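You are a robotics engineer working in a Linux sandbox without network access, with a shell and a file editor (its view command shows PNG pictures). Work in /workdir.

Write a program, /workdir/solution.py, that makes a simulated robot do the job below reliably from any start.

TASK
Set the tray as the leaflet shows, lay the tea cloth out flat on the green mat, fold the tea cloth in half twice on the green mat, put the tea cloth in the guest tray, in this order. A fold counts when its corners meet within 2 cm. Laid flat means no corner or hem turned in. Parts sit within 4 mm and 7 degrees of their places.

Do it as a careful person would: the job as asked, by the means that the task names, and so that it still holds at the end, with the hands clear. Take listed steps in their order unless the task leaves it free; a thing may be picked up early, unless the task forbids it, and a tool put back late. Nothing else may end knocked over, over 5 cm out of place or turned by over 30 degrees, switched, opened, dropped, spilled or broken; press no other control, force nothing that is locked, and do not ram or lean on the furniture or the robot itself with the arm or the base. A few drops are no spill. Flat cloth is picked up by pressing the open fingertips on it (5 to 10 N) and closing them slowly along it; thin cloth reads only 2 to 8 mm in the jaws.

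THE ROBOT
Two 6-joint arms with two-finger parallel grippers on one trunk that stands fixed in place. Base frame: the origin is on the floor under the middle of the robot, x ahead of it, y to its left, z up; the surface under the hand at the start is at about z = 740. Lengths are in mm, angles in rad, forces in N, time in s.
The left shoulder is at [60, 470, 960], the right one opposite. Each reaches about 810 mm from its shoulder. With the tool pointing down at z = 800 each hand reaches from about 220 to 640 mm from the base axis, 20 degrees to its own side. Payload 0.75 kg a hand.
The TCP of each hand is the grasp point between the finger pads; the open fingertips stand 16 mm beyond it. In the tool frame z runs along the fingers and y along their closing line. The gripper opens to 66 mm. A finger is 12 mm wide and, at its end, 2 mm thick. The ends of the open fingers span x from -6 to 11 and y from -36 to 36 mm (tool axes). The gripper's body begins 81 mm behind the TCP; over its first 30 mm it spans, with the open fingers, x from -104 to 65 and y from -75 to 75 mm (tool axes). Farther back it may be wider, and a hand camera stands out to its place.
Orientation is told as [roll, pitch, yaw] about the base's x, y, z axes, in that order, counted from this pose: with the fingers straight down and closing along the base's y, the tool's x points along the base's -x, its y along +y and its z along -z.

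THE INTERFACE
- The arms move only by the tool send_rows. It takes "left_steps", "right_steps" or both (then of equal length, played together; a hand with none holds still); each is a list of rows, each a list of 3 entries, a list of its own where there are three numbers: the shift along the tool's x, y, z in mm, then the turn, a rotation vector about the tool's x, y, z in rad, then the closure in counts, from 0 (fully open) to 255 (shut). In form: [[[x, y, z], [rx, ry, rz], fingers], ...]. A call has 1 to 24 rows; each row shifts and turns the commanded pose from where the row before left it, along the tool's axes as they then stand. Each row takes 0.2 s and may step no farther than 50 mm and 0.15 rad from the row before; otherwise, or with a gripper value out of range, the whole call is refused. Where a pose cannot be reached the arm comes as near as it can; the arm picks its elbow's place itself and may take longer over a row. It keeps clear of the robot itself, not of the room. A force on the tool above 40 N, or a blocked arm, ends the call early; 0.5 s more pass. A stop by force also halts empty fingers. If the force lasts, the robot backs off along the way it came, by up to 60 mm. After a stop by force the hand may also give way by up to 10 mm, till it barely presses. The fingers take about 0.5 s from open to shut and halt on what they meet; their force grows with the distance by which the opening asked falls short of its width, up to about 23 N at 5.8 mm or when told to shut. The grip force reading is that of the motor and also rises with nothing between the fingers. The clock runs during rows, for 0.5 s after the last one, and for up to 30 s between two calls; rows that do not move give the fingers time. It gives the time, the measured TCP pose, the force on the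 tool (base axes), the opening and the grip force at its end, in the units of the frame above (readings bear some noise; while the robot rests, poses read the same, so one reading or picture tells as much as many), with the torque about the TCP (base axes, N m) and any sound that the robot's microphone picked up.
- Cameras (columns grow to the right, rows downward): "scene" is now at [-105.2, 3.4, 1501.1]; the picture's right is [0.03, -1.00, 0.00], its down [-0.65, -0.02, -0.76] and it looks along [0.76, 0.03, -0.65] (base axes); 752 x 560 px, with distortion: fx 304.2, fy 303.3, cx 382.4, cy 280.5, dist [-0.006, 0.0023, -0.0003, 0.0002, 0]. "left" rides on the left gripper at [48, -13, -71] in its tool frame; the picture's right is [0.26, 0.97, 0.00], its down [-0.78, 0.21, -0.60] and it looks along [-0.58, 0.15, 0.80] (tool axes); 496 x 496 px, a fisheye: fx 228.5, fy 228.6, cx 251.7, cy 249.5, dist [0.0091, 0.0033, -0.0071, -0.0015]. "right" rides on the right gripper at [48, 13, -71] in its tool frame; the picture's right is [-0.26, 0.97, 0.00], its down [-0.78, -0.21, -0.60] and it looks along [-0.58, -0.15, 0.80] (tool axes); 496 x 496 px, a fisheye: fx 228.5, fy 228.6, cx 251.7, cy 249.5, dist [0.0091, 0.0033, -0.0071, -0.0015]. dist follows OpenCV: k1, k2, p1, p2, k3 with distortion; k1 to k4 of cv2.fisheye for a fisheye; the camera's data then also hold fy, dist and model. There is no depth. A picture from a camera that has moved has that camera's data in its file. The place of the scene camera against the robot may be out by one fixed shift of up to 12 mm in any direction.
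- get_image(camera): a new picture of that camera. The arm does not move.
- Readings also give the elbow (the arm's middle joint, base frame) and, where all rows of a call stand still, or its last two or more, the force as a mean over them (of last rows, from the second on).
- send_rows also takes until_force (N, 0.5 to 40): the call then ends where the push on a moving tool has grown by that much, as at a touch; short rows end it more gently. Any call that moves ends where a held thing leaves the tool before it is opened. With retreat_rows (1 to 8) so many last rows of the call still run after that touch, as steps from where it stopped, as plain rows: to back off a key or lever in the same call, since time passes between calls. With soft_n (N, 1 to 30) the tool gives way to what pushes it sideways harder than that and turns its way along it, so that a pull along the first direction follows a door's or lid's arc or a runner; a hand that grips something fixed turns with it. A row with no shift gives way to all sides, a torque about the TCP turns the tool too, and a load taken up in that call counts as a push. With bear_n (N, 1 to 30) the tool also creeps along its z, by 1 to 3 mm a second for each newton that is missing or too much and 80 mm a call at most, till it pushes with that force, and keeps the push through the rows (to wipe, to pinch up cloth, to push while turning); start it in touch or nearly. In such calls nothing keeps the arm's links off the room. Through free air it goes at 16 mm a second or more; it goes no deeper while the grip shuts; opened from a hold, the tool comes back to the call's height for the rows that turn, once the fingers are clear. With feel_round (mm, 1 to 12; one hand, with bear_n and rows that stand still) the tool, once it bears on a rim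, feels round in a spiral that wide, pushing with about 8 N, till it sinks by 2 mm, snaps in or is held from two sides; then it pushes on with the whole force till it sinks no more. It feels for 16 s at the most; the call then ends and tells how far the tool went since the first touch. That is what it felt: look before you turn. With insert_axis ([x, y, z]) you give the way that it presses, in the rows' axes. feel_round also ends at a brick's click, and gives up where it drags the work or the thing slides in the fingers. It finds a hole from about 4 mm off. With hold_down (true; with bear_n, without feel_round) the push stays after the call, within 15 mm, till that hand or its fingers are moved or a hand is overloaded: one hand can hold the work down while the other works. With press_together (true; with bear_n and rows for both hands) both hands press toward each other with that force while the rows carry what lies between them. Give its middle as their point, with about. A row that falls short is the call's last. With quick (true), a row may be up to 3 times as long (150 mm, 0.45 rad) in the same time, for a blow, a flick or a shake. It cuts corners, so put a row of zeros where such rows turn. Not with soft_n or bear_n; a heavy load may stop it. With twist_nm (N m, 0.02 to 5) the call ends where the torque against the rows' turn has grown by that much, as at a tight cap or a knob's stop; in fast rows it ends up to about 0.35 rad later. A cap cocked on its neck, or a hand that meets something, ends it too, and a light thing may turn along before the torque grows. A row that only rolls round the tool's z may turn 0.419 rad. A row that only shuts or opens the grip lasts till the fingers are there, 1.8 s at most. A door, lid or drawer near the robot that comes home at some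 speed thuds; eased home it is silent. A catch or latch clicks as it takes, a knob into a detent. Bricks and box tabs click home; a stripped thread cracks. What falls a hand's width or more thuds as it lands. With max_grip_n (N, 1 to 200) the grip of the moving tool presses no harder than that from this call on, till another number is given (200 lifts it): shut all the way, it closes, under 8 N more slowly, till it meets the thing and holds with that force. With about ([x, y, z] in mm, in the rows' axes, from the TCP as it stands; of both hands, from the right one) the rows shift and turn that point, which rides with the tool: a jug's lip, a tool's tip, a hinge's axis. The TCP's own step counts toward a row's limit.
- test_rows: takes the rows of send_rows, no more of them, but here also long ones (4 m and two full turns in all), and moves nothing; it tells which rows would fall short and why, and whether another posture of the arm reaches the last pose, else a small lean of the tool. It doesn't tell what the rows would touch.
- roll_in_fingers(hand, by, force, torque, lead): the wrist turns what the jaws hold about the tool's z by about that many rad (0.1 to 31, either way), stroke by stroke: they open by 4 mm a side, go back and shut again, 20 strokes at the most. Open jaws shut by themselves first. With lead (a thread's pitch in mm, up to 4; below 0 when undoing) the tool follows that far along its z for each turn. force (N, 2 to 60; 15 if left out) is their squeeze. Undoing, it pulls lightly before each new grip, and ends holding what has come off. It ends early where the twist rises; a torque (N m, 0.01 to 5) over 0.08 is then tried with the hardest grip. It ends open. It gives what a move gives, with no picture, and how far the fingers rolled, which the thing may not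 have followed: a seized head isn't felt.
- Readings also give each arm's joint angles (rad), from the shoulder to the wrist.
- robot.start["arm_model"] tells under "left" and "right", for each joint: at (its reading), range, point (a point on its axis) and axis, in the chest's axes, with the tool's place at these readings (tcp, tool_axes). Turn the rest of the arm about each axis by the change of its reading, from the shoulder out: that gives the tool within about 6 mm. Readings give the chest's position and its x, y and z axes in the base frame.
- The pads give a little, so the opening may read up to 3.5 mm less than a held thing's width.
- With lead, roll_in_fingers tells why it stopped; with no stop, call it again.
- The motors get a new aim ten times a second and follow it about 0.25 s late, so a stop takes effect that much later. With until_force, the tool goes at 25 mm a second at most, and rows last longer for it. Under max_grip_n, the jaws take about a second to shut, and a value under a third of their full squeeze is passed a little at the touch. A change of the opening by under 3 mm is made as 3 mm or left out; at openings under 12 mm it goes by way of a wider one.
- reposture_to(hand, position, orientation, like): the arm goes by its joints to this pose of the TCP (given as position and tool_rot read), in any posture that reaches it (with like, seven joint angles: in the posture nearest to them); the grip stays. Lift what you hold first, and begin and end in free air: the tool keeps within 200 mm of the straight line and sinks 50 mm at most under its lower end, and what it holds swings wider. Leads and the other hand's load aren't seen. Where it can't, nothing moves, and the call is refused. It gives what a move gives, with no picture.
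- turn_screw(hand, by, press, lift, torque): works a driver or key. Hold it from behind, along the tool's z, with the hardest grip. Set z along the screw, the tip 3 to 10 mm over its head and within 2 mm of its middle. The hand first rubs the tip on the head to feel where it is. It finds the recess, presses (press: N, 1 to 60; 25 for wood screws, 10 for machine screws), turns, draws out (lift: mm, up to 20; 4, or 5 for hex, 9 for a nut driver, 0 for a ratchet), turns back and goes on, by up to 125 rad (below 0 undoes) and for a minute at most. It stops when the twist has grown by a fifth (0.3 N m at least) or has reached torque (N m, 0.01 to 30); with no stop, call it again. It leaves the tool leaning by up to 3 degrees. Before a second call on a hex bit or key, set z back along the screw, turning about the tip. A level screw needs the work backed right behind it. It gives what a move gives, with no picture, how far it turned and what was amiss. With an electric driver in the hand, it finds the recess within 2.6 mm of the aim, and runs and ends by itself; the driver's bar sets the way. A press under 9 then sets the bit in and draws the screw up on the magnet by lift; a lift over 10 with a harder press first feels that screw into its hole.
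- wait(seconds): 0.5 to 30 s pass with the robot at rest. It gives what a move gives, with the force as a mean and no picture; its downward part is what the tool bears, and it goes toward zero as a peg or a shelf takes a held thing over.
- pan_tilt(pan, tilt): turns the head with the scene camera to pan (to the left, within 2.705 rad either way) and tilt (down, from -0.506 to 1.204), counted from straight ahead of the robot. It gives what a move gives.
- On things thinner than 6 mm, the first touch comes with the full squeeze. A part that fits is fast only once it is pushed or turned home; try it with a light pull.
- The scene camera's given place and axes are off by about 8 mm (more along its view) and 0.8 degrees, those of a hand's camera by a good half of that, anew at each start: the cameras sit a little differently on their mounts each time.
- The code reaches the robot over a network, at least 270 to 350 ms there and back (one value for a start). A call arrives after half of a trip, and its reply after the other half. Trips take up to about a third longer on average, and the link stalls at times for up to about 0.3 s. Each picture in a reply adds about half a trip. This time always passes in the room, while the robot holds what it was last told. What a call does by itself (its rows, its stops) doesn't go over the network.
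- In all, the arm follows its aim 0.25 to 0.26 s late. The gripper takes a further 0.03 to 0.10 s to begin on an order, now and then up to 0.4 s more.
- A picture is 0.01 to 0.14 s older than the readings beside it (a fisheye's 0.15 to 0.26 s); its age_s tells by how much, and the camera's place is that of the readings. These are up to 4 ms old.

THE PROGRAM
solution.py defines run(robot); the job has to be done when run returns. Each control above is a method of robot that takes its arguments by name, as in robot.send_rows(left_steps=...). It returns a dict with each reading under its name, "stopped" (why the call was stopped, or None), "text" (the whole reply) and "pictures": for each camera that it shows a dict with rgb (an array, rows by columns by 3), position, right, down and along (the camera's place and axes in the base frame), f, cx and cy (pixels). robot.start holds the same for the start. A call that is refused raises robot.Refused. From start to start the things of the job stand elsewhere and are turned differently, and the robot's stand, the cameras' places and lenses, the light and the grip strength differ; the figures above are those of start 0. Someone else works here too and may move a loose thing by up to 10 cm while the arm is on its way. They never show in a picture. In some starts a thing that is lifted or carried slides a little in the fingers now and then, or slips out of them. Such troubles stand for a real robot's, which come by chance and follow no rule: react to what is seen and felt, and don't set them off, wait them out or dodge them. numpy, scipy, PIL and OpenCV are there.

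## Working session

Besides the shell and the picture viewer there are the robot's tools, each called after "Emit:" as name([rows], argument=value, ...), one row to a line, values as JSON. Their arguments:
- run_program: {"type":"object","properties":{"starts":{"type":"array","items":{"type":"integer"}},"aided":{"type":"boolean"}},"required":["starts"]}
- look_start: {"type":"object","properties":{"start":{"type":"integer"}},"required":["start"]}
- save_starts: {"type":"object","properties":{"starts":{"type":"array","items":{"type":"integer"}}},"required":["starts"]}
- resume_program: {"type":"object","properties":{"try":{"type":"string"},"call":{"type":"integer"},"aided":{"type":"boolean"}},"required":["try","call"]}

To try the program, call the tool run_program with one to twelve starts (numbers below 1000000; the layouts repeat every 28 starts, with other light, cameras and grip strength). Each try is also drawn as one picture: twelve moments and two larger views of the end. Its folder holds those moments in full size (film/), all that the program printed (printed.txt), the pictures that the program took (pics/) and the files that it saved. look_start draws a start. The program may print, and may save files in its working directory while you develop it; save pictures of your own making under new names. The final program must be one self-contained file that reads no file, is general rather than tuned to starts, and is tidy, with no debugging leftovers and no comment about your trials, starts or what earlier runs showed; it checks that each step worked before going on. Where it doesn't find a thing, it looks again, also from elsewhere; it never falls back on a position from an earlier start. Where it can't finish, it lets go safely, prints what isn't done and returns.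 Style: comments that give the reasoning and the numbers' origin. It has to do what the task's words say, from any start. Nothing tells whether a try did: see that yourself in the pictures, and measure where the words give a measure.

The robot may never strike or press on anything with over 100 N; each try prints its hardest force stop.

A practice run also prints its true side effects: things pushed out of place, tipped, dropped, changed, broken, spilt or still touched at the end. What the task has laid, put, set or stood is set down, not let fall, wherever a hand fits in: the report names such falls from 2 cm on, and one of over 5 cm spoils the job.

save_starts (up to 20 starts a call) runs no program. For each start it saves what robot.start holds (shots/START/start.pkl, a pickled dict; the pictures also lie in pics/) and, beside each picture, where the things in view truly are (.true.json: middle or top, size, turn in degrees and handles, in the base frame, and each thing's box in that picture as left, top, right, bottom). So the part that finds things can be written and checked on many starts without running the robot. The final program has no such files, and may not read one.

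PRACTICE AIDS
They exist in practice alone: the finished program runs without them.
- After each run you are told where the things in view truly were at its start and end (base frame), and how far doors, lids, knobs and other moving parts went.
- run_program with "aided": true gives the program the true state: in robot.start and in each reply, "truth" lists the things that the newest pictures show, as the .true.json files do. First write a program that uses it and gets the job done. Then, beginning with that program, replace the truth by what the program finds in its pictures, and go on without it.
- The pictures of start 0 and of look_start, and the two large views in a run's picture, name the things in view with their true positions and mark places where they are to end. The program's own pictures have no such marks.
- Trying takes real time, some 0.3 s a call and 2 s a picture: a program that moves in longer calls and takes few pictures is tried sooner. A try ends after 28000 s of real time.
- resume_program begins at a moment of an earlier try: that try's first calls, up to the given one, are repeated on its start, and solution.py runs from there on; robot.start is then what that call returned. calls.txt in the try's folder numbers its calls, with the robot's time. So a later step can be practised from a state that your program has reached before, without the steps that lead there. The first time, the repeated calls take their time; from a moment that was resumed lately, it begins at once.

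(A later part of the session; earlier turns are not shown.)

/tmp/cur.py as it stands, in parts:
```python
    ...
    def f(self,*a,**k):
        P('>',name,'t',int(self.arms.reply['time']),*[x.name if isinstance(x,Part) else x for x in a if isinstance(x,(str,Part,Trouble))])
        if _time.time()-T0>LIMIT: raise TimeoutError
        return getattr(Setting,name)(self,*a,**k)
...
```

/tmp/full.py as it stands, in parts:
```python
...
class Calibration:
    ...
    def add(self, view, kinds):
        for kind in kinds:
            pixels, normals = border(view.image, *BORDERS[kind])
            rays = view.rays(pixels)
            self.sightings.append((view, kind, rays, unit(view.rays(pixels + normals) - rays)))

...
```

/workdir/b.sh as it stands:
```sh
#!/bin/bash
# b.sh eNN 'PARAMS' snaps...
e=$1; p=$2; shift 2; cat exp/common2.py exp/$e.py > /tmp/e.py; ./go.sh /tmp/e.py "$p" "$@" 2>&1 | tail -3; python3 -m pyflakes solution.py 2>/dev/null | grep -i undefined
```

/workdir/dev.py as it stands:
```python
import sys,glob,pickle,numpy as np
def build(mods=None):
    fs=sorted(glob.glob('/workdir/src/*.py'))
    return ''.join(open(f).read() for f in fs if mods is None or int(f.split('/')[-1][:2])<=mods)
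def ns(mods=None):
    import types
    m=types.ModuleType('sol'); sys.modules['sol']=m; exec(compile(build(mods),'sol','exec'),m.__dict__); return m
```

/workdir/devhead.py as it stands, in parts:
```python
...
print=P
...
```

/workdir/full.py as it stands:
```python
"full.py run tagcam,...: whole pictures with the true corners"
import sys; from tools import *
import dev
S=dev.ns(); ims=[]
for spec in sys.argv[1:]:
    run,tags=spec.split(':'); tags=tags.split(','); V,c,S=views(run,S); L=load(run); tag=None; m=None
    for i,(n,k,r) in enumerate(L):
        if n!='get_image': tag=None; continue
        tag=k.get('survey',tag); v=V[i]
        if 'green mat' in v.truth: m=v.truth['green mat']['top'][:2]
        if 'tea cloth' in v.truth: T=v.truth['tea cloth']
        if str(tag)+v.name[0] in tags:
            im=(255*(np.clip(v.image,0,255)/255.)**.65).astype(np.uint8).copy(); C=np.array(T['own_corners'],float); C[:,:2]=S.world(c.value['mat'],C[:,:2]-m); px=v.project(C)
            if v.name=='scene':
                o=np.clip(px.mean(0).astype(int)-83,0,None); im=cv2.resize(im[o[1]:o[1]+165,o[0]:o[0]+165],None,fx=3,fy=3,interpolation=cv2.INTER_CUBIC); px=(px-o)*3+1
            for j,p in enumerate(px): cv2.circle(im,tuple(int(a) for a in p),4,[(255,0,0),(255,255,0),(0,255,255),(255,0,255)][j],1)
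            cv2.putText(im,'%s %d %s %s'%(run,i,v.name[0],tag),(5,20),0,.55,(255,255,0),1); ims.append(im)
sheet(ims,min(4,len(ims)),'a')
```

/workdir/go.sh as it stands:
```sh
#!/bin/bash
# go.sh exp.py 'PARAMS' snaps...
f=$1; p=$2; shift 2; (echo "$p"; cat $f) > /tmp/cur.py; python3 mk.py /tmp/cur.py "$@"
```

```bash
cd /workdir; cat src/84_folding.py src/86_cloth.py src/90_run.py
```

```text
# ----------------------------------------------------------------- folding
# The place of a strip (the cloth folded once) has its x from the crease to the hems.

LOWEST_LEAN = 0.73      # leaning further, a gripper's body would meet the table
FOLD_GRIP = 49.0        # the cloth buckles in steps of a sixth of 100 mm; this takes three of them
FOLD_INSET = 17.0       # from an edge to the middle of the 12 mm wide fingertips
TAB = 16.0              # what such a pinch leaves between the fingertips and the crease
STRIP_X = 475.0         # as far as the right hand reaches with the strip's far end
FOOT_X = 450.0          # as near as the strip's far end may come while the wrists stay off the trunk
CREASE_TILT = {"left": 0.2, "right": 0.55}      # keeps the grippers apart along the crease
# How the hanging halves come down: the fingertips' way ahead of the crease's place, their way
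# aside and their height, the crease's twist, and the lean of the left and the right hand.
# The hems touch down first, and the rest follows a taut hanging curve.
LAY = np.array([[175, -15, 175, 0, 1.0, 0.35], [175, -15, 152, 0, 1.0, 0.35], [146, -15, 137, 0, 1.0, 0.35],
                [116, -15, 123, 0, 1.0, 0.35], [88, -15, 106, 0, 0.92, 0.3], [62, -12, 87, 0, 0.82, 0.2],
                [46, -6, 70, 0, 0.75, 0.1], [34, 0, 50, 0, 0.7, 0.0]])
# The left hand raises the crease's near end: its shift in the strip's axes, its lean and its turn.
RAISE = (((5, 6, 30), 0.85, 0.1), ((36, 25, 92), 1.0, 0.2))
DRAWN_IN = np.array([-20.0, -3.0])      # how the hems' corners follow that
SPIKE_GRIP = (19.0, 20.0)               # they are gripped so far up the end's edge, and so deep
HEMS_INSET = 51.0                       # from the strip's middle to the right hand's fingertips
# Radii on which the fingertips swing round the second crease: half a side less the grip's depth,
# and a little less on the way, where the cloth bends over its own weight.
PAGE = np.array([118, 116, 113, 111, 112, 115, 118])


def on_crease(lean, over):
    """The left hand's axes at a strip's crease, in the strip's axes, with the cloth turned over by that angle."""
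    return about_y(-lean) @ tool_axes(np.pi / 2 + over)


def on_hems(lean, over):
    """The same for the right hand at the strip's end."""
    lean = np.pi / 2 - (np.pi / 2 - lean) * np.cos(over)    # it stays above the cloth, whichever face is up
    return turn([-over, 0, 0]) @ tool_axes(np.pi + 0.05, lean, np.pi / 2 + 0.05)


class Folding(Spreading):
    bias = dict.fromkeys(HANDS, 0.0)    # how far beyond the middle the fold line is pinched

    def note(self, tag):  #dev
        pass  #dev
  #dev
    # ---- the first fold
    # Carried corner to corner, so stiff a cloth buckles into a Z. So the hands pinch the fold line
    # itself and lift it: both halves then hang side by side, equally long, and are laid down together.

    def fold_line(self, tips):
        """The pinches at the middles of the two side hems, whose ends are tips[hand], near one first."""
        poses = {}
        for hand, (near, far) in tips.items():
            inward = left_of(unit(far - near)) * -SIDE[hand]
            poses[hand] = self.touching(hand, (near + far) / 2 + FOLD_INSET * inward, bearing(inward), FOLD_GRIP)
        if not all(poses.values()):
            raise Trouble("there is no room to pinch the fold line")
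        return poses

    def see_tips(self, view, ends, within):
        """Those corners anew, from a hand's own camera: the outline's ends along their hem."""
        tips = []
        for end, other in zip(ends, ends[::-1]):
            shape = Shape.seen(view, end, 130.0, scale=0.5, least_area=800)
            corner = shape and shape.nearest(end, within)
            if not corner:
                raise Trouble("a corner of the tea cloth is not where it was")
            way = unit(end - other)
            tips.append(corner.point + way * ((shape.outmost(way, corner.point, 9) - corner.point) @ way))
        return np.array(tips)

    def pinch_fold_line(self, shape):
        """Pinch the middles of both side hems. Returns the poses."""
        arms = self.arms
        tips = np.array([corner.tip for corner in shape.square()])
        tips = {"left": tips[[3, 2]], "right": tips[[0, 1]]}
        self.come_over({hand: arms.swung(hand, point + 120 * UP, axes)
                        for hand, (point, axes) in self.fold_line(tips).items()}, FULL_OPEN)
        arms.grip(HANDS, [FULL_OPEN])
        views = {hand: arms.look(hand) for hand in HANDS}
        tips = {hand: self.see_tips(views[hand], ends, 25) for hand, ends in tips.items()}
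        poses = self.fold_line({hand: ends + self.bias[hand] * unit(ends[1] - ends[0]) for hand, ends in tips.items()})
        for hand, (point, axes) in poses.items():      # the hem is seldom quite straight
            near = Shape.seen(views[hand], point, 130.0, scale=0.5, least_area=800)
            if near:
                poses[hand] = at(near.inside(point[:2], heading(yaw_of(axes)), FOLD_INSET), point[2]), axes
        # A pinch that has taken one step of the cloth too many reads over 8 mm.
        if not self.pinch(poses, FOLD_GRIP, 48.0, within=1.8) and max(arms.opening.values()) < 5:
            # If the crease has formed a step beside the middle, one half looks some 25 mm the longer.
            arms.grip(HANDS, [0])
            drawn = {hand: self.see_tips(arms.look(hand), ends + 0.1 * (ends[::-1] - ends), 35) for hand, ends in tips.items()}
            longer = {hand: np.diff(norm(ends - arms.pose(hand)[0][:2]))[0] for hand, ends in drawn.items()}
            print(longer)  #dev
            if max(map(abs, longer.values())) < 15:
                return poses
            self.bias = {hand: 3.0 * np.sign(longer[hand]) * (abs(longer[hand]) >= 15) for hand in HANDS}
        self.bear_down(poses, PINCH_FORCE - 1)
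        arms.glide(HANDS, np.linspace(14, FULL_OPEN, 9))
        raise Trouble("the fold line could not be pinched evenly")

    def hanging(self, place, span, stations):
        """The hands' paths with the fold line; the stations are like those of LAY."""
        paths = {hand: [] for hand in HANDS}
        for ahead, aside, height, twist, *leans in stations:
            middle = np.r_[world(place, [TAB - HALF / 2 + ahead, aside]), place[2] + twist]
            for hand, lean, over in zip(HANDS, leans, (0.0, np.pi)):
                tilt = CREASE_TILT[hand] * min(leans[0] / 0.7, 1)
                axes = about_z(middle[2]) @ turn([tilt, 0, 0]) @ on_crease(lean, over)
                point = at(world(middle, [0, -SIDE[hand] * span / 2]), TABLE + height)
                paths[hand].append(self.arms.swung(hand, point, axes))
        return paths

    def first_fold(self, shape):
        """Fold the flat cloth into a strip that points at the robot. The left hand keeps hold of the
        crease's near end. Returns the strip's place."""
        arms, place = self.arms, self.strip_place()
        *middle, angle, span = Pair(arms, self.room, self.pinch_fold_line(shape)).start
        # Straight up first, so that both halves are drawn in alike.
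        lifted = np.r_[local(place, middle) + [HALF / 2 - TAB, 0], 165, wrap(angle + np.pi / 2 - place[2]), 0, 0]
        arms.move(self.hanging(place, span, [lifted]), 14)
        self.note("lifted")  #dev
        # The hands lean early and turn late: so they pass each other.
        shares = (np.arange(1, 7)[:, None] / 6) ** np.array([1, 1, 1, 1.5, 0.35, 0.45])
        arms.move(self.hanging(place, span, lifted + shares * (LAY[0] - lifted)), STEADY)
        arms.grip(HANDS, [0] * 3)       # the swinging dies away
        arms.move(self.hanging(place, span, LAY[1:]), 10)
        if not all(map(arms.holds, HANDS)):
            raise Trouble("the fold line has slipped from a hand")
        # By now the halves cling to each other, and the far hand is at the end of its reach.
        arms.grip(["right"], [32.0])
        arms.shift(["right"], lambda axes: (16 * UP, [0, -25, 50], [0, -130, 110]), 14)
        arms.park(["right"])
        point = at(world(place, [TAB - HALF / 2 + 16, -span / 2]), TABLE + 18)
        arms.move({"left": self.leaning("left", point, lambda lean: about_z(place[2]) @ on_crease(lean, 0.0), LOWEST_LEAN)}, 10)
        self.note("laid")  #dev
        return place

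    def strip_place(self):
        """Where the strip is laid: with its hems toward the tray, and room for the left hand beside the basket."""
        low, high = self.free_width()
        y = max(np.clip(high - 160, -130, -100), min(low + 82, -60))
        far = self.free_depth(y - 120, y + 75)[1]
        leaflet_gap = 8 * (far < self.mat[0] + MAT_SIZE[0] / 2 - 1)
        return np.array([min(STRIP_X, far - leaflet_gap - HALF), y, -np.pi / 2])

    def leaning(self, hand, point, axes_at, lean):
        """The pose at point with as much of that lean as there is room for."""
        for lean in np.arange(lean, -0.01, -0.08):
            pose = self.arms.unwound(hand, point, axes_at(lean), -SIDE[hand])
            if self.fits(hand, pose, 14.0):
                return pose
        raise Trouble("the %s hand can't reach where the cloth has to go" % hand)

    # ---- the second fold
    # Two layers that hang free splay apart, and a pinch from above often misses the lower one. So the
    # hands take the strip's near end by its faces and turn it over like a page, while the far end
    # stays on the mat.

    def take_corners(self, place):
        """The left hand raises the crease's end over the strip. The end's edge then stands as a straight
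        spike on the hems' corners, and the right hand shuts sideways on both of them."""
        arms, axes = self.arms, about_z(place[2])
        point = arms.pose("left")[0]
        arms.move({"left": [self.leaning("left", point + axes @ way, lambda lean: axes @ on_crease(lean, over), lean)
                            for way, lean, over in RAISE]}, SLOW)
        self.note("raised")  #dev
        tip, along = world(place, np.array([HALF / 2, -HALF]) + DRAWN_IN), axes[:, 1]
        held = tool_axes(place[2] + np.pi / 2 + 0.25, 0.7)      # turned so that its body clears the tray
        for deeper in (0.0, 7.0, 14.0):
            tip = self.see_spike(place, tip[:2], held)
            edge = unit(arms.pose("left")[0] - FOLD_INSET * along - tip)
            grip = tip + SPIKE_GRIP[0] * edge + (SPIKE_GRIP[1] + deeper) * along
            path = [arms.swung("right", grip - back * along + rise * UP, held)
                    for back, rise in ((42 + deeper, 14), (36 + deeper, 2), (0, 0))]
            if not all(pose and self.room.clearance(pose, FULL_OPEN, ["deck", "tray"]) > 2 for pose in path):
                raise Trouble("there is no room to grip the hems' corners")
            arms.move({"right": path}, SLOW, FULL_OPEN)
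            self.note("under")  #dev
            arms.glide(["right"], np.linspace(FULL_OPEN, 14, 6)[1:])
            arms.grip(["right"], [0, 0])
            self.note("shut")  #dev
            if arms.opening["right"] > 2.05:        # one layer alone reads under 2 mm
                return
            arms.glide(["right"], np.linspace(14, FULL_OPEN, 6))
            arms.move({"right": path[1::-1]}, SLOW)
        raise Trouble("the hems' corners could not be gripped together")

    def see_spike(self, place, near, axes):
        """The spike's tip. It may hang clear of the mat, so the lines of sight from two places are crossed."""
        arms, sights = self.arms, []
        for aside in (70, 15):
            hover = at(near, TABLE + 60) + about_z(place[2]) @ [aside, -15, 0]
            self.come_over({"right": arms.swung("right", hover, axes)}, FULL_OPEN)
            arms.grip(["right"], [FULL_OPEN])
            view = arms.look("right")
            shape = Shape.seen(view, near, 160.0, TABLE + 3, 0.5, 500)
            if shape is None:
                raise Trouble("the hems' corners are not to be seen")
            spot = at(shape.outmost(heading(place[2] - 1.0), near, 50), shape.z)
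            sights.append((spot, (view.position - spot) / (view.position - spot)[2]))
        (first, first_way), (spot, way) = sights
        rise = (first - spot) @ (way - first_way) / norm(way - first_way) ** 2
        return spot + np.clip(rise, 1, 30) * way

    def page(self, foot, span, stations, slack):
        """The hands' paths with the strip's end. foot is the place of the other end. A station is the
        fingertips' distance from that, their height, and the angle by which the end has turned over.
        The crease's side hangs slacker than the hems'; the left hand goes so much farther out."""
        paths, axes = {hand: [] for hand in HANDS}, about_z(foot[2])
        for distance, height, angle in stations:
            left, right = at(world(foot, [[HEMS_INSET - span, -distance], [HEMS_INSET, -distance]]), TABLE + height)
            left += slack * axes @ [0, -np.cos(angle), np.sin(angle)]
            # The left wrist's range ends short of the half turn.
            paths["left"].append(self.leaning("left", left, lambda lean: axes @ on_crease(lean, min(angle, 2.65)),
                                              LOWEST_LEAN + 0.35 * np.sin(angle)))
            paths["right"].append(self.leaning("right", right, lambda lean: axes @ on_hems(lean, angle), LOWEST_LEAN))
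        return paths

    def second_fold(self, place):
        arms = self.arms
        self.take_corners(place)
        # Lifting draws the far end in to where the hands reach it, and clear of the tray.
        span = norm(arms.pose("left")[0] - arms.pose("right")[0]) - 2
        foot = np.r_[world(place, [0, HALF]), place[2]]
        goal = np.array([max(FOOT_X, self.mat[0] - MAT_SIZE[0] / 2 + HALF + 15), place[1] + 18, place[2]])
        up = self.page(foot, span, [(270, 80, 0.5)], 0.0), self.page(goal, span, [(175, 110, 0.9), (170, 145, 1.3)], 18.0)
        arms.move({hand: up[0][hand] + up[1][hand] for hand in HANDS}, SLOW)
        foot = self.see_foot(goal)
        angles = np.array([0.0, 0.22, 0.44, 0.6, 0.78, 0.89, 1.0]) * np.pi / 2
        stations = np.c_[HALF - 5 - PAGE * np.sin(angles), 10 + (PAGE - 10) * np.cos(angles), np.pi / 2 + angles]
        arms.move(self.page(foot, span, stations, 10.0), SLOW)
        self.note("down")  #dev
        if not all(map(arms.holds, HANDS)):
            raise Trouble("the strip's end has slipped from a hand")
        self.slip_off("left")
        self.note("half")  #dev
        self.slip_off("right", heading(foot[2]))

    def see_foot(self, foot):
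        """The place of the strip's far end, which lies about at foot. The grippers hide its
        corners, so the place is fitted to what shows of its two sides and its end."""
        self.arms.grip(HANDS, [0])
        shape = Shape.seen(self.arms.look("scene"), foot[:2], 340.0, least_area=3000)
        if shape is None:
            raise Trouble("the strip's far end is not to be seen")
        normals = left_of(unit(np.roll(shape.outline, 3, 0) - np.roll(shape.outline, -3, 0)))
        beside = shape.view.colours(at(shape.outline + 6 * normals, TABLE))
        free = (is_mat(beside) | is_table(beside)) & (beside[:, 1] > 60)
        points, normals = shape.outline[free], normals[free]
        fit, spread = foot.copy(), np.array([30, 30, 0.03])
        for gate in (80, 40, 15, 6, 4, 4):
            outward = heading(fit[2] + np.array([0, 0.5, 1]) * np.pi)
            edge = (normals @ outward.T).argmax(1)
            misses = ((points - fit[:2]) * outward[edge]).sum(1) - np.array([HALF / 2, 0, HALF / 2])[edge]
            flat = local(fit, points)[:, 1] > -max(gate, 60)    # beyond 60 mm the strip leaves the mat
            weights = (((normals * outward[edge]).sum(1) > 0.85) & flat & (abs(misses) < gate)) / 3.0 ** 2
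            levers = np.c_[outward[edge], (left_of(points - fit[:2]) * outward[edge]).sum(1)] * spread
            fit += spread * np.linalg.solve(levers.T * weights @ levers + np.eye(3),
                                            levers.T * weights @ misses - (fit - foot) / spread)
        return fit


# ------------------------------------------------- the cloth from start to end
# A packet's place has its x from the second crease to the open edges.

PACKET_TOP = 4.0                    # four layers under a fingertip
EDGE_GRIP, EDGE_DEPTH = 40.0, 26.0  # the opening astride an edge, and how far in the inner finger stands
EDGE_ASIDE = 50.0                   # toward the hems, whose corners would part first
# Over the rim and down: the fingertips' x in the compartment, their height and their lean.
STOW = ((95, 48, -0.2), (0, 42, -0.2), (-54, 20, -0.2))


class Cloth(Folding):

    def packet(self, shape, yaw):
        """The place, near that yaw, of a cloth that lies neatly folded twice; else None."""
        self.measured = shape.size, shape.area / HALF ** 2  #dev
        if (abs(shape.size - 157) < 22).all() and shape.area > 0.85 * HALF ** 2:
            return np.r_[shape.place[:2], yaw + wrap(shape.place[2] - yaw, np.pi / 2)]
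        return None

    def compartment(self):
        """The packet's place in the tray."""
        return np.r_[world(self.tray, COMPARTMENT), self.tray[2] + np.pi / 2]

    def in_tray(self, shape):
        outline = shape.view.on_plane(shape.view.project(at(shape.outline, shape.z)), TRAY_FLOOR + 8)
        return (abs(local(self.compartment(), outline)) < COMPARTMENT_SIZE / 2 + 4).all()

    def slide_packet(self, place, goal):
        """Press the open fingertips on its middle and take it along: the layers cling to each other."""
        shares = np.linspace(0, 1, 7)[:, None]
        places = place + np.minimum(shares * [2, 2, 1], 1) * (goal - place)
        for hand, twist in product(HANDS[::-1], np.array([0, -0.5, 0.5, 1]) * np.pi):
            path = [self.touching(hand, step[:2], step[2] + twist, FULL_OPEN) for step in places]
            if all(path) and np.ptp([self.arms.joints(hand, pose)[5] for pose in path]) < 2.5:
                break
        else:
            raise Trouble("there is no room to move the folded cloth")
        start = path[0][0] + PACKET_TOP * UP, path[0][1]
        self.come_over({hand: (start[0] + 35 * UP, start[1])}, FULL_OPEN)
        height = PACKET_TOP + self.bear_down({hand: start}, PINCH_FORCE)[hand]
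        self.arms.move({hand: [(point + height * UP, axes) for point, axes in path]}, SLOW, free=False)
        self.back_off([hand])

    def pinch_crease(self, place):
        """Pinch the middle of the second crease, which wraps all layers. The inner finger stays and pins
        them; the outer one is rolled down to the mat and sweeps the edge up. Returns the pose."""
        arms, inward = self.arms, heading(place[2])

        def astride(edge):
            pose = self.touching("right", edge + (EDGE_DEPTH - EDGE_GRIP / 2) * inward, place[2] - np.pi / 2, EDGE_GRIP)
            if pose is None:
                raise Trouble("there is no room to pinch the folded cloth")
            return pose

        def rolled(opening, height):
            roll = turn(at(-left_of(inward), 0.0) * PACKET_TOP / max(opening, 20.0))
            return {"right": (point + at((EDGE_GRIP - opening) / 2 * inward, height), roll @ axes)}

        point, axes = astride(world(place, [-HALF / 2, EDGE_ASIDE]))
        near = self.close_up({"right": (point + PACKET_TOP * UP, axes)}, 70.0, 200.0)["right"]
        if near is None:
            raise Trouble("the folded cloth is not where it was")
        point, axes = astride(near.inside(world(place, [-HALF / 2, EDGE_ASIDE]), inward, 0.0))
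        self.come_over(rolled(EDGE_GRIP, 30.0), EDGE_GRIP)
        height = self.bear_down(rolled(EDGE_GRIP, 1.0), PINCH_FORCE + 2)["right"]
        arms.move(rolled(14.0, 1.0 + height), 2.8, (EDGE_GRIP, 14.0), free=False)
        arms.grip(["right"], [0, 0])
        point = rolled(14.0, 20.0)["right"][0]
        arms.move({"right": (point, axes)}, SLOW)
        self.note("tab")  #dev
        if arms.opening["right"] < 2.0:
            raise Trouble("the folded cloth could not be pinched")
        return point, axes

    def into_tray(self, place):
        """Draw the packet over the rim with its crease ahead. Lifted clear, it would fall open."""
        arms, box = self.arms, self.compartment()
        start, axes = self.pinch_crease(place)
        axes = about_z(wrap(box[2] - place[2])) @ axes
        first = local(box, start)[0]
        arms.move({"right": [arms.swung("right", at(world(box, [x, EDGE_ASIDE]), TABLE + height),
                                        turn(at(-lean * left_of(heading(box[2])), 0.0)) @ axes)
                             for x, height, lean in ((first - 20, 35, -0.1), *STOW)]}, 10)
        self.note("stowed")  #dev
        self.let_go(["right"])

    def fold_and_stow(self):
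        """Each round takes the next step and looks at what came of it. A fold that has gone awry is
        opened again by laying the cloth out anew."""
        yaw = None      # of the packet, once there is one
        for _ in range(30):
            try:
                if yaw is None:
                    self.second_fold(self.first_fold(self.spread()))
                    yaw = 0.0
                shape = self.survey()
                if self.room.beside("tray", shape.outline).min() > 0:
                    self.follow_tray(shape.view)
                place, box = self.packet(shape, yaw), self.compartment()
                if place is None:
                    yaw = None
                    raise Trouble("the tea cloth is not folded neatly")
                if self.in_tray(shape):
                    return
                along, across = local(box, place[:2])
                if along < HALF / 2:
                    self.slide_packet(place, box - np.r_[8 * heading(box[2]), 0])
                elif abs(across) > 15 or abs(box[2] - place[2]) > 0.15:
                    # As it turns, its corners reach out by 110 mm and must pass the rim.
                    self.slide_packet(place, np.r_[world(box, [max(along, TRAY_SIZE[1] / 2 + 125), 0]), box[2]])
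                    yaw = box[2]
                else:
                    self.into_tray(place)
            except Trouble as trouble:
                self.recover(trouble)
        raise Trouble("the tea cloth is not folded and in the tray")


# ----------------------------------------------------------------- the job

def run(robot):
    arms = Arms(robot)
    to_do = ["setting the tray", "laying out, folding and stowing the tea cloth"]
    try:
        calibrate(arms)
        setting = Setting(arms, Room())
        setting.set_tray()
        del to_do[0]
        Cloth(setting).fold_and_stow()
        del to_do[0]
        to_do += ["the %s no longer shows in its place" % part.name for part in setting.strayed()]
    except (Trouble, OutOfTime, robot.Refused) as trouble:
        print("giving up:", trouble)
        # Each step sets down what it holds before it gives up.
        with suppress(Trouble):
            arms.grip(HANDS, [FULL_OPEN])
            arms.park()
    print("not done: " + "; ".join(to_do) if to_do else "done")
```

```bash
cd /workdir; cat > undef.py <<'E'
import sys,ast,builtins,symtable
src=open(sys.argv[1]).read(); t=symtable.symtable(src,'f','exec')
top={s.get_name() for s in t.get_symbols() if s.is_assigned() or s.is_imported() or s.is_namespace()}
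used=set()
def walk(x):
    for s in x.get_symbols():
        if s.is_referenced() and (s.is_global() or x is t):
            used.add(s.get_name())
            if s.get_name() not in top and not hasattr(builtins,s.get_name()): print('undefined',s.get_name(),'in',x.get_name())
        if x is not t and x.get_type()=='function' and s.is_local() and s.is_assigned() and not s.is_referenced() and not s.get_name().startswith('_') and not any(s.get_name() in [y.get_name() for y in c.get_symbols()] for c in x.get_children()): print('unused local',s.get_name(),'in',x.get_name())
    for c in x.get_children(): walk(c)
walk(t); print('unused top',sorted(top-used))
tree=ast.parse(src); attrs={n.attr for n in ast.walk(tree) if isinstance(n,ast.Attribute)}
print('unused methods',[f.name for c in ast.walk(tree) if isinstance(c,ast.ClassDef) for f in c.body if isinstance(f,ast.FunctionDef) and f.name not in attrs and not f.name.startswith('__')])
print('long',[i+1 for i,l in enumerate(src.split('\n')) if len(l)>135])
E
python3 undef.py /tmp/full.py; time python3 dry.py '(1,2,9,11,15,23)' | grep -v "left': np" | cut -c1-200 | tail -60; cat dry.py | head -70
```

```text
unused local points in balance
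unused local i in move
unused local roll in glide
unused local aims in glide
unused local point in shift
unused local first in park
unused local points in route
unused local axes in hover
unused local scene in strayed
unused local around in strayed
unused local run in __init__
unused local ring in depth
unused local inward in _stripes
unused local s in chords
unused local x in paths
unused local y in paths
unused local z in paths
unused local span in paths
unused local swing in paths
unused local off in pinch
unused local heights in stroke
unused local aside in set_down
unused local height in set_down
unused local share in set_down
unused local lack in smooth
unused local point in take_corners
unused local grip in take_corners
unused local up in second_fold
unused local twist in slide_packet
unused local height in slide_packet
unused top ['camera_mount', 'least_squares', 'run']
unused methods []
long [1845]
1 [465. -70.] 400 -100.0 [('left', [440.0, -8.0, 853.0]), ('right', [427.0, -209.0, 835.0]), [[0.01, 0.0], [-0.02, -0.2]]]
2 [415.  80.] 310 -60.0 [('left', [443.0, 44.0, 853.0]), ('right', [426.0, -171.0, 830.0]), [[0.01, 0.0], [0.01, -0.19]]]
9 [465.  30.] 394 -88.0 [('left', [442.0, 4.0, 853.0]), ('right', [427.0, -198.0, 835.0]), [[0.01, 0.0], [-0.01, -0.2]]]
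11 [465. -70.] 386 -100.0 [('left', [440.0, -8.0, 853.0]), ('right', [427.0, -209.0, 835.0]), [[0.01, 0.0], [-0.02, -0.2]]]
15 [ 415. -120.] 400 -100.0 [('left', [442.0, 3.0, 853.0]), ('right', [427.0, -209.0, 835.0]), [[0.01, 0.0], [-0.02, -0.2]]]
23 [ 415. -170.] 346 -130.0 [('left', [441.0, -22.0, 850.0]), ('right', [429.0, -239.0, 833.0]), [[0.01, 0.0], [-0.01, -0.2]]]
"dry run: fake robot that goes where it is told"
from t21 import *
import time, sys
BASKETS=eval(open('exp/common2.py').read().split('BASKETS=')[1].split('\n')[0])
import json
def layout(n):
    f=glob.glob(f'shots/{n}/**/*scene.true.json',recursive=True)[0]; T=json.load(open(f)); T=T if isinstance(T,list) else T.get('things',T)
    return {t['name']:t for t in T}
def make(n,base=('085_start14/',113)):
    a,room=arms_at(*base); T=layout(n); m=np.array(T['green mat']['top'][:2],float)
    a.calibration.value=dict(a.calibration.value); a.calibration.value['mat']=np.r_[m,0.]; tr=np.r_[m+[-5,-330],0.]; a.calibration.value['tray']=tr
    room=S.Room(); room.put('tray',tr,S.TRAY_SIZE,S.TRAY_TOP)
    room.put('mug',np.r_[S.world(tr,[103,-50]),0],(60,60),860.,30.); room.put('bowl',np.r_[S.world(tr,[103,50]),0],(60,60),780.,30.)
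    room.put('leaflet',(690+90,m[1],0),(180,432),1010.)
    if 'bamboo basket' in T:
        b=T['bamboo basket']; room.put('basket',np.r_[b['centre'][:2] if 'centre' in b else b['middle'][:2],np.radians(b.get('turn_deg',b.get('turn',-90))+90)],(185,205),770.,25.)
    a.calls=0; a.rows=0
    def send(aims,**o):
        a.calls+=1; a.rows+=len(list(aims.values())[0])
        for h,s in aims.items():
            a.aim[h],a.closure[h]=s[-1]; q=a.aim[h]; a.q[h]=q+S.sag(h,q); a.opening[h]=(4. if f is tray else 2.3) if a.closure[h]==255 else 66*(1-a.closure[h]/255); a.force[h]=np.array([0,0,8.])
        return False
    a._send=send; a.look=lambda cam:type('V',(),dict(position=a.pose(cam)[0]+[-90,0,90] if cam!='scene' else None))
    return S.Cloth(S.Setting(a,room))
class Fake(S.Shape):
    def _judge(s,c): c.striped=0
def fake(place,size): return Fake(None,np.linspace(S.rectangle(place,size),np.roll(S.rectangle(place,size),-1,0),80,endpoint=False).transpose(1,0,2).reshape(-1,2),742.)
def see(place,size): S.Shape.seen=classmethod(lambda *x,**k:fake(place,size))
if __name__=='__main__':
  for kv in sys.argv[2:]: exec(kv,S.__dict__)
  for n in (eval(sys.argv[1]) if len(sys.argv)>1 else range(28)):
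    J=make(n); a=J.arms; low,high=J.free_width(); o=[]; goal=J.strip_place()
    place=np.array([max(335.,J.mat[0]-165)+68,np.clip(45.0,*sorted([min(low+162,(low+high)/2),max(high-162,(low+high)/2)])),0.])
    def f1(): flat=np.r_[J.mat[0],(low+high)/2,0]; see(flat,(300,300)); lg=J.let_go; J.let_go=lambda h:(o.append([np.round(a.pose(k)[1][:2,2],2).tolist() for k in S.HANDS]),lg(h)); J.see_tips=lambda v,e,w:e; J.first_fold(fake(flat,(300,300))); f2()
    def f2():
        see(goal+[0,6,0],(138,300)); J.see_foot=lambda g:g+[12,-20,0]; so=J.slip_off
        J.slip_off=lambda h,*w:(so(h,*w),o.append((h,a.pose(h)[0].round().tolist()))); J.second_fold(goal); J.slip_off=so
    def tray():
        pk=np.array([max(460.,J.mat[0]-25)-70,goal[1]-20,0.]); box=J.compartment(); g=np.r_[S.world(box,[max(S.local(box,pk[:2])[0],228),0]),box[2]]; J.slide_packet(pk,g); a.park(); see(g,(155,155)); a.park(); so=J.slip_off
        J.slip_off=lambda h:(o.append([np.round(a.pose(k)[1][:2,2],2).tolist() for k in h]),so(h)); J.into_tray(g); a.park(); J.slide_packet(box+[10,10,.1],box)
    for f in (f1,tray):
        try: a.closure=dict.fromkeys(S.HANDS,0); a.park(); f(); a.park()
        except S.Trouble as t:
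            import traceback; o.append((str(t),[f.name+':%d'%f.lineno for f in traceback.extract_tb(t.__traceback__)[2:]])); J=make(n); a=J.arms
    print(n,J.mat[:2],int(high-low),goal[1],o,flush=True)
real	0m3.913s
user	0m3.942s
sys	0m0.129s
```

```bash
cd /workdir; cat t74.py; cat t71.py; ls t7*.py; sed -n 295,344p src/65_setting.py
```

```text
from dry import *
J=make(23); a=J.arms; K=S.Setting(a,J.room); K.room.put('leaflet',(700,-239,0),(180,436),1010.)
for n in('mug','bowl'): K.room.things.pop(n)
for part,xy in ((S.MUG,(739,184)),(S.LID,(700,100)),(S.BOWL,(700,100))):
    spot=np.r_[xy,740.]
    for tilt in np.arange(0.6,1.5,.1):
        axes=S.tool_axes(S.bearing(spot-S.SHOULDER['left']),tilt); pose=spot+(part.tips+8)*S.UP+8*axes[:,2],axes
        q=a.joints('left',pose); print(part.name,round(tilt,2),None if q is None else q.round(2),a.reaches('left',pose),a.joints('left',(pose[0]+45*S.UP,axes)) is not None,round(K.room.clearance(pose,part.span),1))
import glob,json
P=[]
for n in range(28):
    try: T=layout(n)
    except Exception: continue
    for p in S.PARTS:
        if p.name in T: c=np.array(T[p.name].get('centre',T[p.name].get('middle'))[:2]); P.append((round(np.linalg.norm(c-[60,470])),n,p.name,c.tolist()))
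print(len(P),sorted(P)[::-1][:14])
from tools import *
import sys,re,os
from multiprocessing import Pool
def one(d):
    run=os.path.basename(d)
    try:
        txt=open(d+'/out.txt').read()
        if 'hang_and_lay' not in txt: return ''
        V,c,S=views(run+'/'); m=next(w.truth['green mat']['top'][:2] for w in V.values() if 'green mat' in w.truth)
    except Exception as e: return run+' '+repr(e)
    out=[]
    for line in txt.splitlines():
        g=re.match(r'\[(\d+)\] SURVEY (\w+)',line)
        if g:
            i=int(g[1]); i=min((j for j in V if V[j].name=='scene'),key=lambda j:abs(j-i)); v=V[i]
            if g[2] in('second_fold',): break
            if 'tea cloth' not in v.truth: continue
            C=np.array(v.truth['tea cloth']['own_corners']); C[:,:2]=S.world(c.value['mat'],C[:,:2]-m)
            sh=S.Shape.seen(v,c.value['mat'][:2],(560,1300))
            if sh is None: continue
            w=v.on_plane(v.project(C),742)[:,:2]
            if g[2]!='in': out.append('%s[%s]%.2f'%(g[2][:2],' '.join('%d%s'%(max(x,0),'^'*int(z>750)) for x,z in zip(sh.depth(w),C[:,2])),sh.area/9e4))
            last=w
        g=re.match(r"\[(\d+)\] > hang_and_lay (\w+) (\w+) (\{.*\})",line)
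        if g:
            h=eval(g[4]); ks=[np.linalg.norm(last-h[k],axis=1) for k in('left','right')]
            out.append('<'+''.join(str(k.argmin()) if k.min()<35 else '?' for k in ks)+g[2][0]+'>')
        if '> first_fold' in line: out.append('FOLD'); break
    return run+' '+' '.join(out)
ds=[d for r in sys.argv[1:] for d in sorted(glob.glob(f'runs/{r}_*'))]
with Pool(2) as p:
    for s in p.map(one,ds):
        if s: print(s)
t7.py
t70.py
t71.py
t72.py
t73.py
t74.py
                here = np.argmin([norm((point - arms.pose(hand)[0])[:2]) for point, _ in self.way_back[::-1]])
                with suppress(Trouble):
                    arms.move({hand: self.way_back[::-1][here:]}, 12, free=False)
            with suppress(Trouble):
                arms.grip([hand], [FULL_OPEN])
                if arms.pose(hand)[0][2] < 860:
                    arms.shift([hand], lambda axes: [60 * UP], 12)
        self.way_back = []

    def step(self, part):
        """Look, and bring a part one step nearer to its place. Returns whether it sits there."""
        self.arms.spare = 1.0
        self.survey(part)
        goal, _, below = self.seat_of(part)
        poses = self.plan("right", part, goal, below)
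        if poses and part in RECESS and self.room.beside("tray", self.spots[part]) < 0:
            self.relay("right", part)       # it may lean there, and would keep that in the fingers
        elif poses:
            return self.seat(part, poses[1])
        else:
            self.relay("left", self.first_to_move(part))
        return False

    def first_to_move(self, part):
        """The part itself if the left hand can take it; else the nearest of those that stand in its way.
        For one that has been put very far away, the joints go nearly to their stops."""
        if any(self.holding("left", part, self.spots[part], tilt, -np.inf) for tilt in np.arange(0, 1.0, 0.04)):
            gaps = {other: norm(spot - self.spots[part]) for other, spot in self.spots.items() if other not in self.done}
            for other in sorted(gaps, key=gaps.get):
                if gaps[other] < 200 and self.plan("left", other, self.relay_spot(other)):
                    return other
        self.arms.spare = 0.1
        return part

    def set_tray(self):
        for part in PARTS:
            for _ in range(9):
                try:
                    if self.step(part):
                        self.done.append(part)
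                        break
                except Trouble as trouble:
                    self.recover(trouble)
            else:
                raise Trouble("the %s is not in its place" % part.name)

    def strayed(self):
        """Those of the two uppermost parts that the scene camera doesn't show where they were set."""
        scene, around = self.arms.look("scene"), at(np.mgrid[-8:9:4, -8:9:4].reshape(2, -1).T, 0.0)
        return [part for part in (BOWL, LID) if part.find(scene, self.spots[part] + around) is None]
```

```bash
cd /workdir; ./b.sh e64 'LIMIT=1230;PICS=();CLOSE=0;STOP=False;FULL=(23,)'; python3 undef.py solution.py | grep undefined
```

```text
(no output)
```

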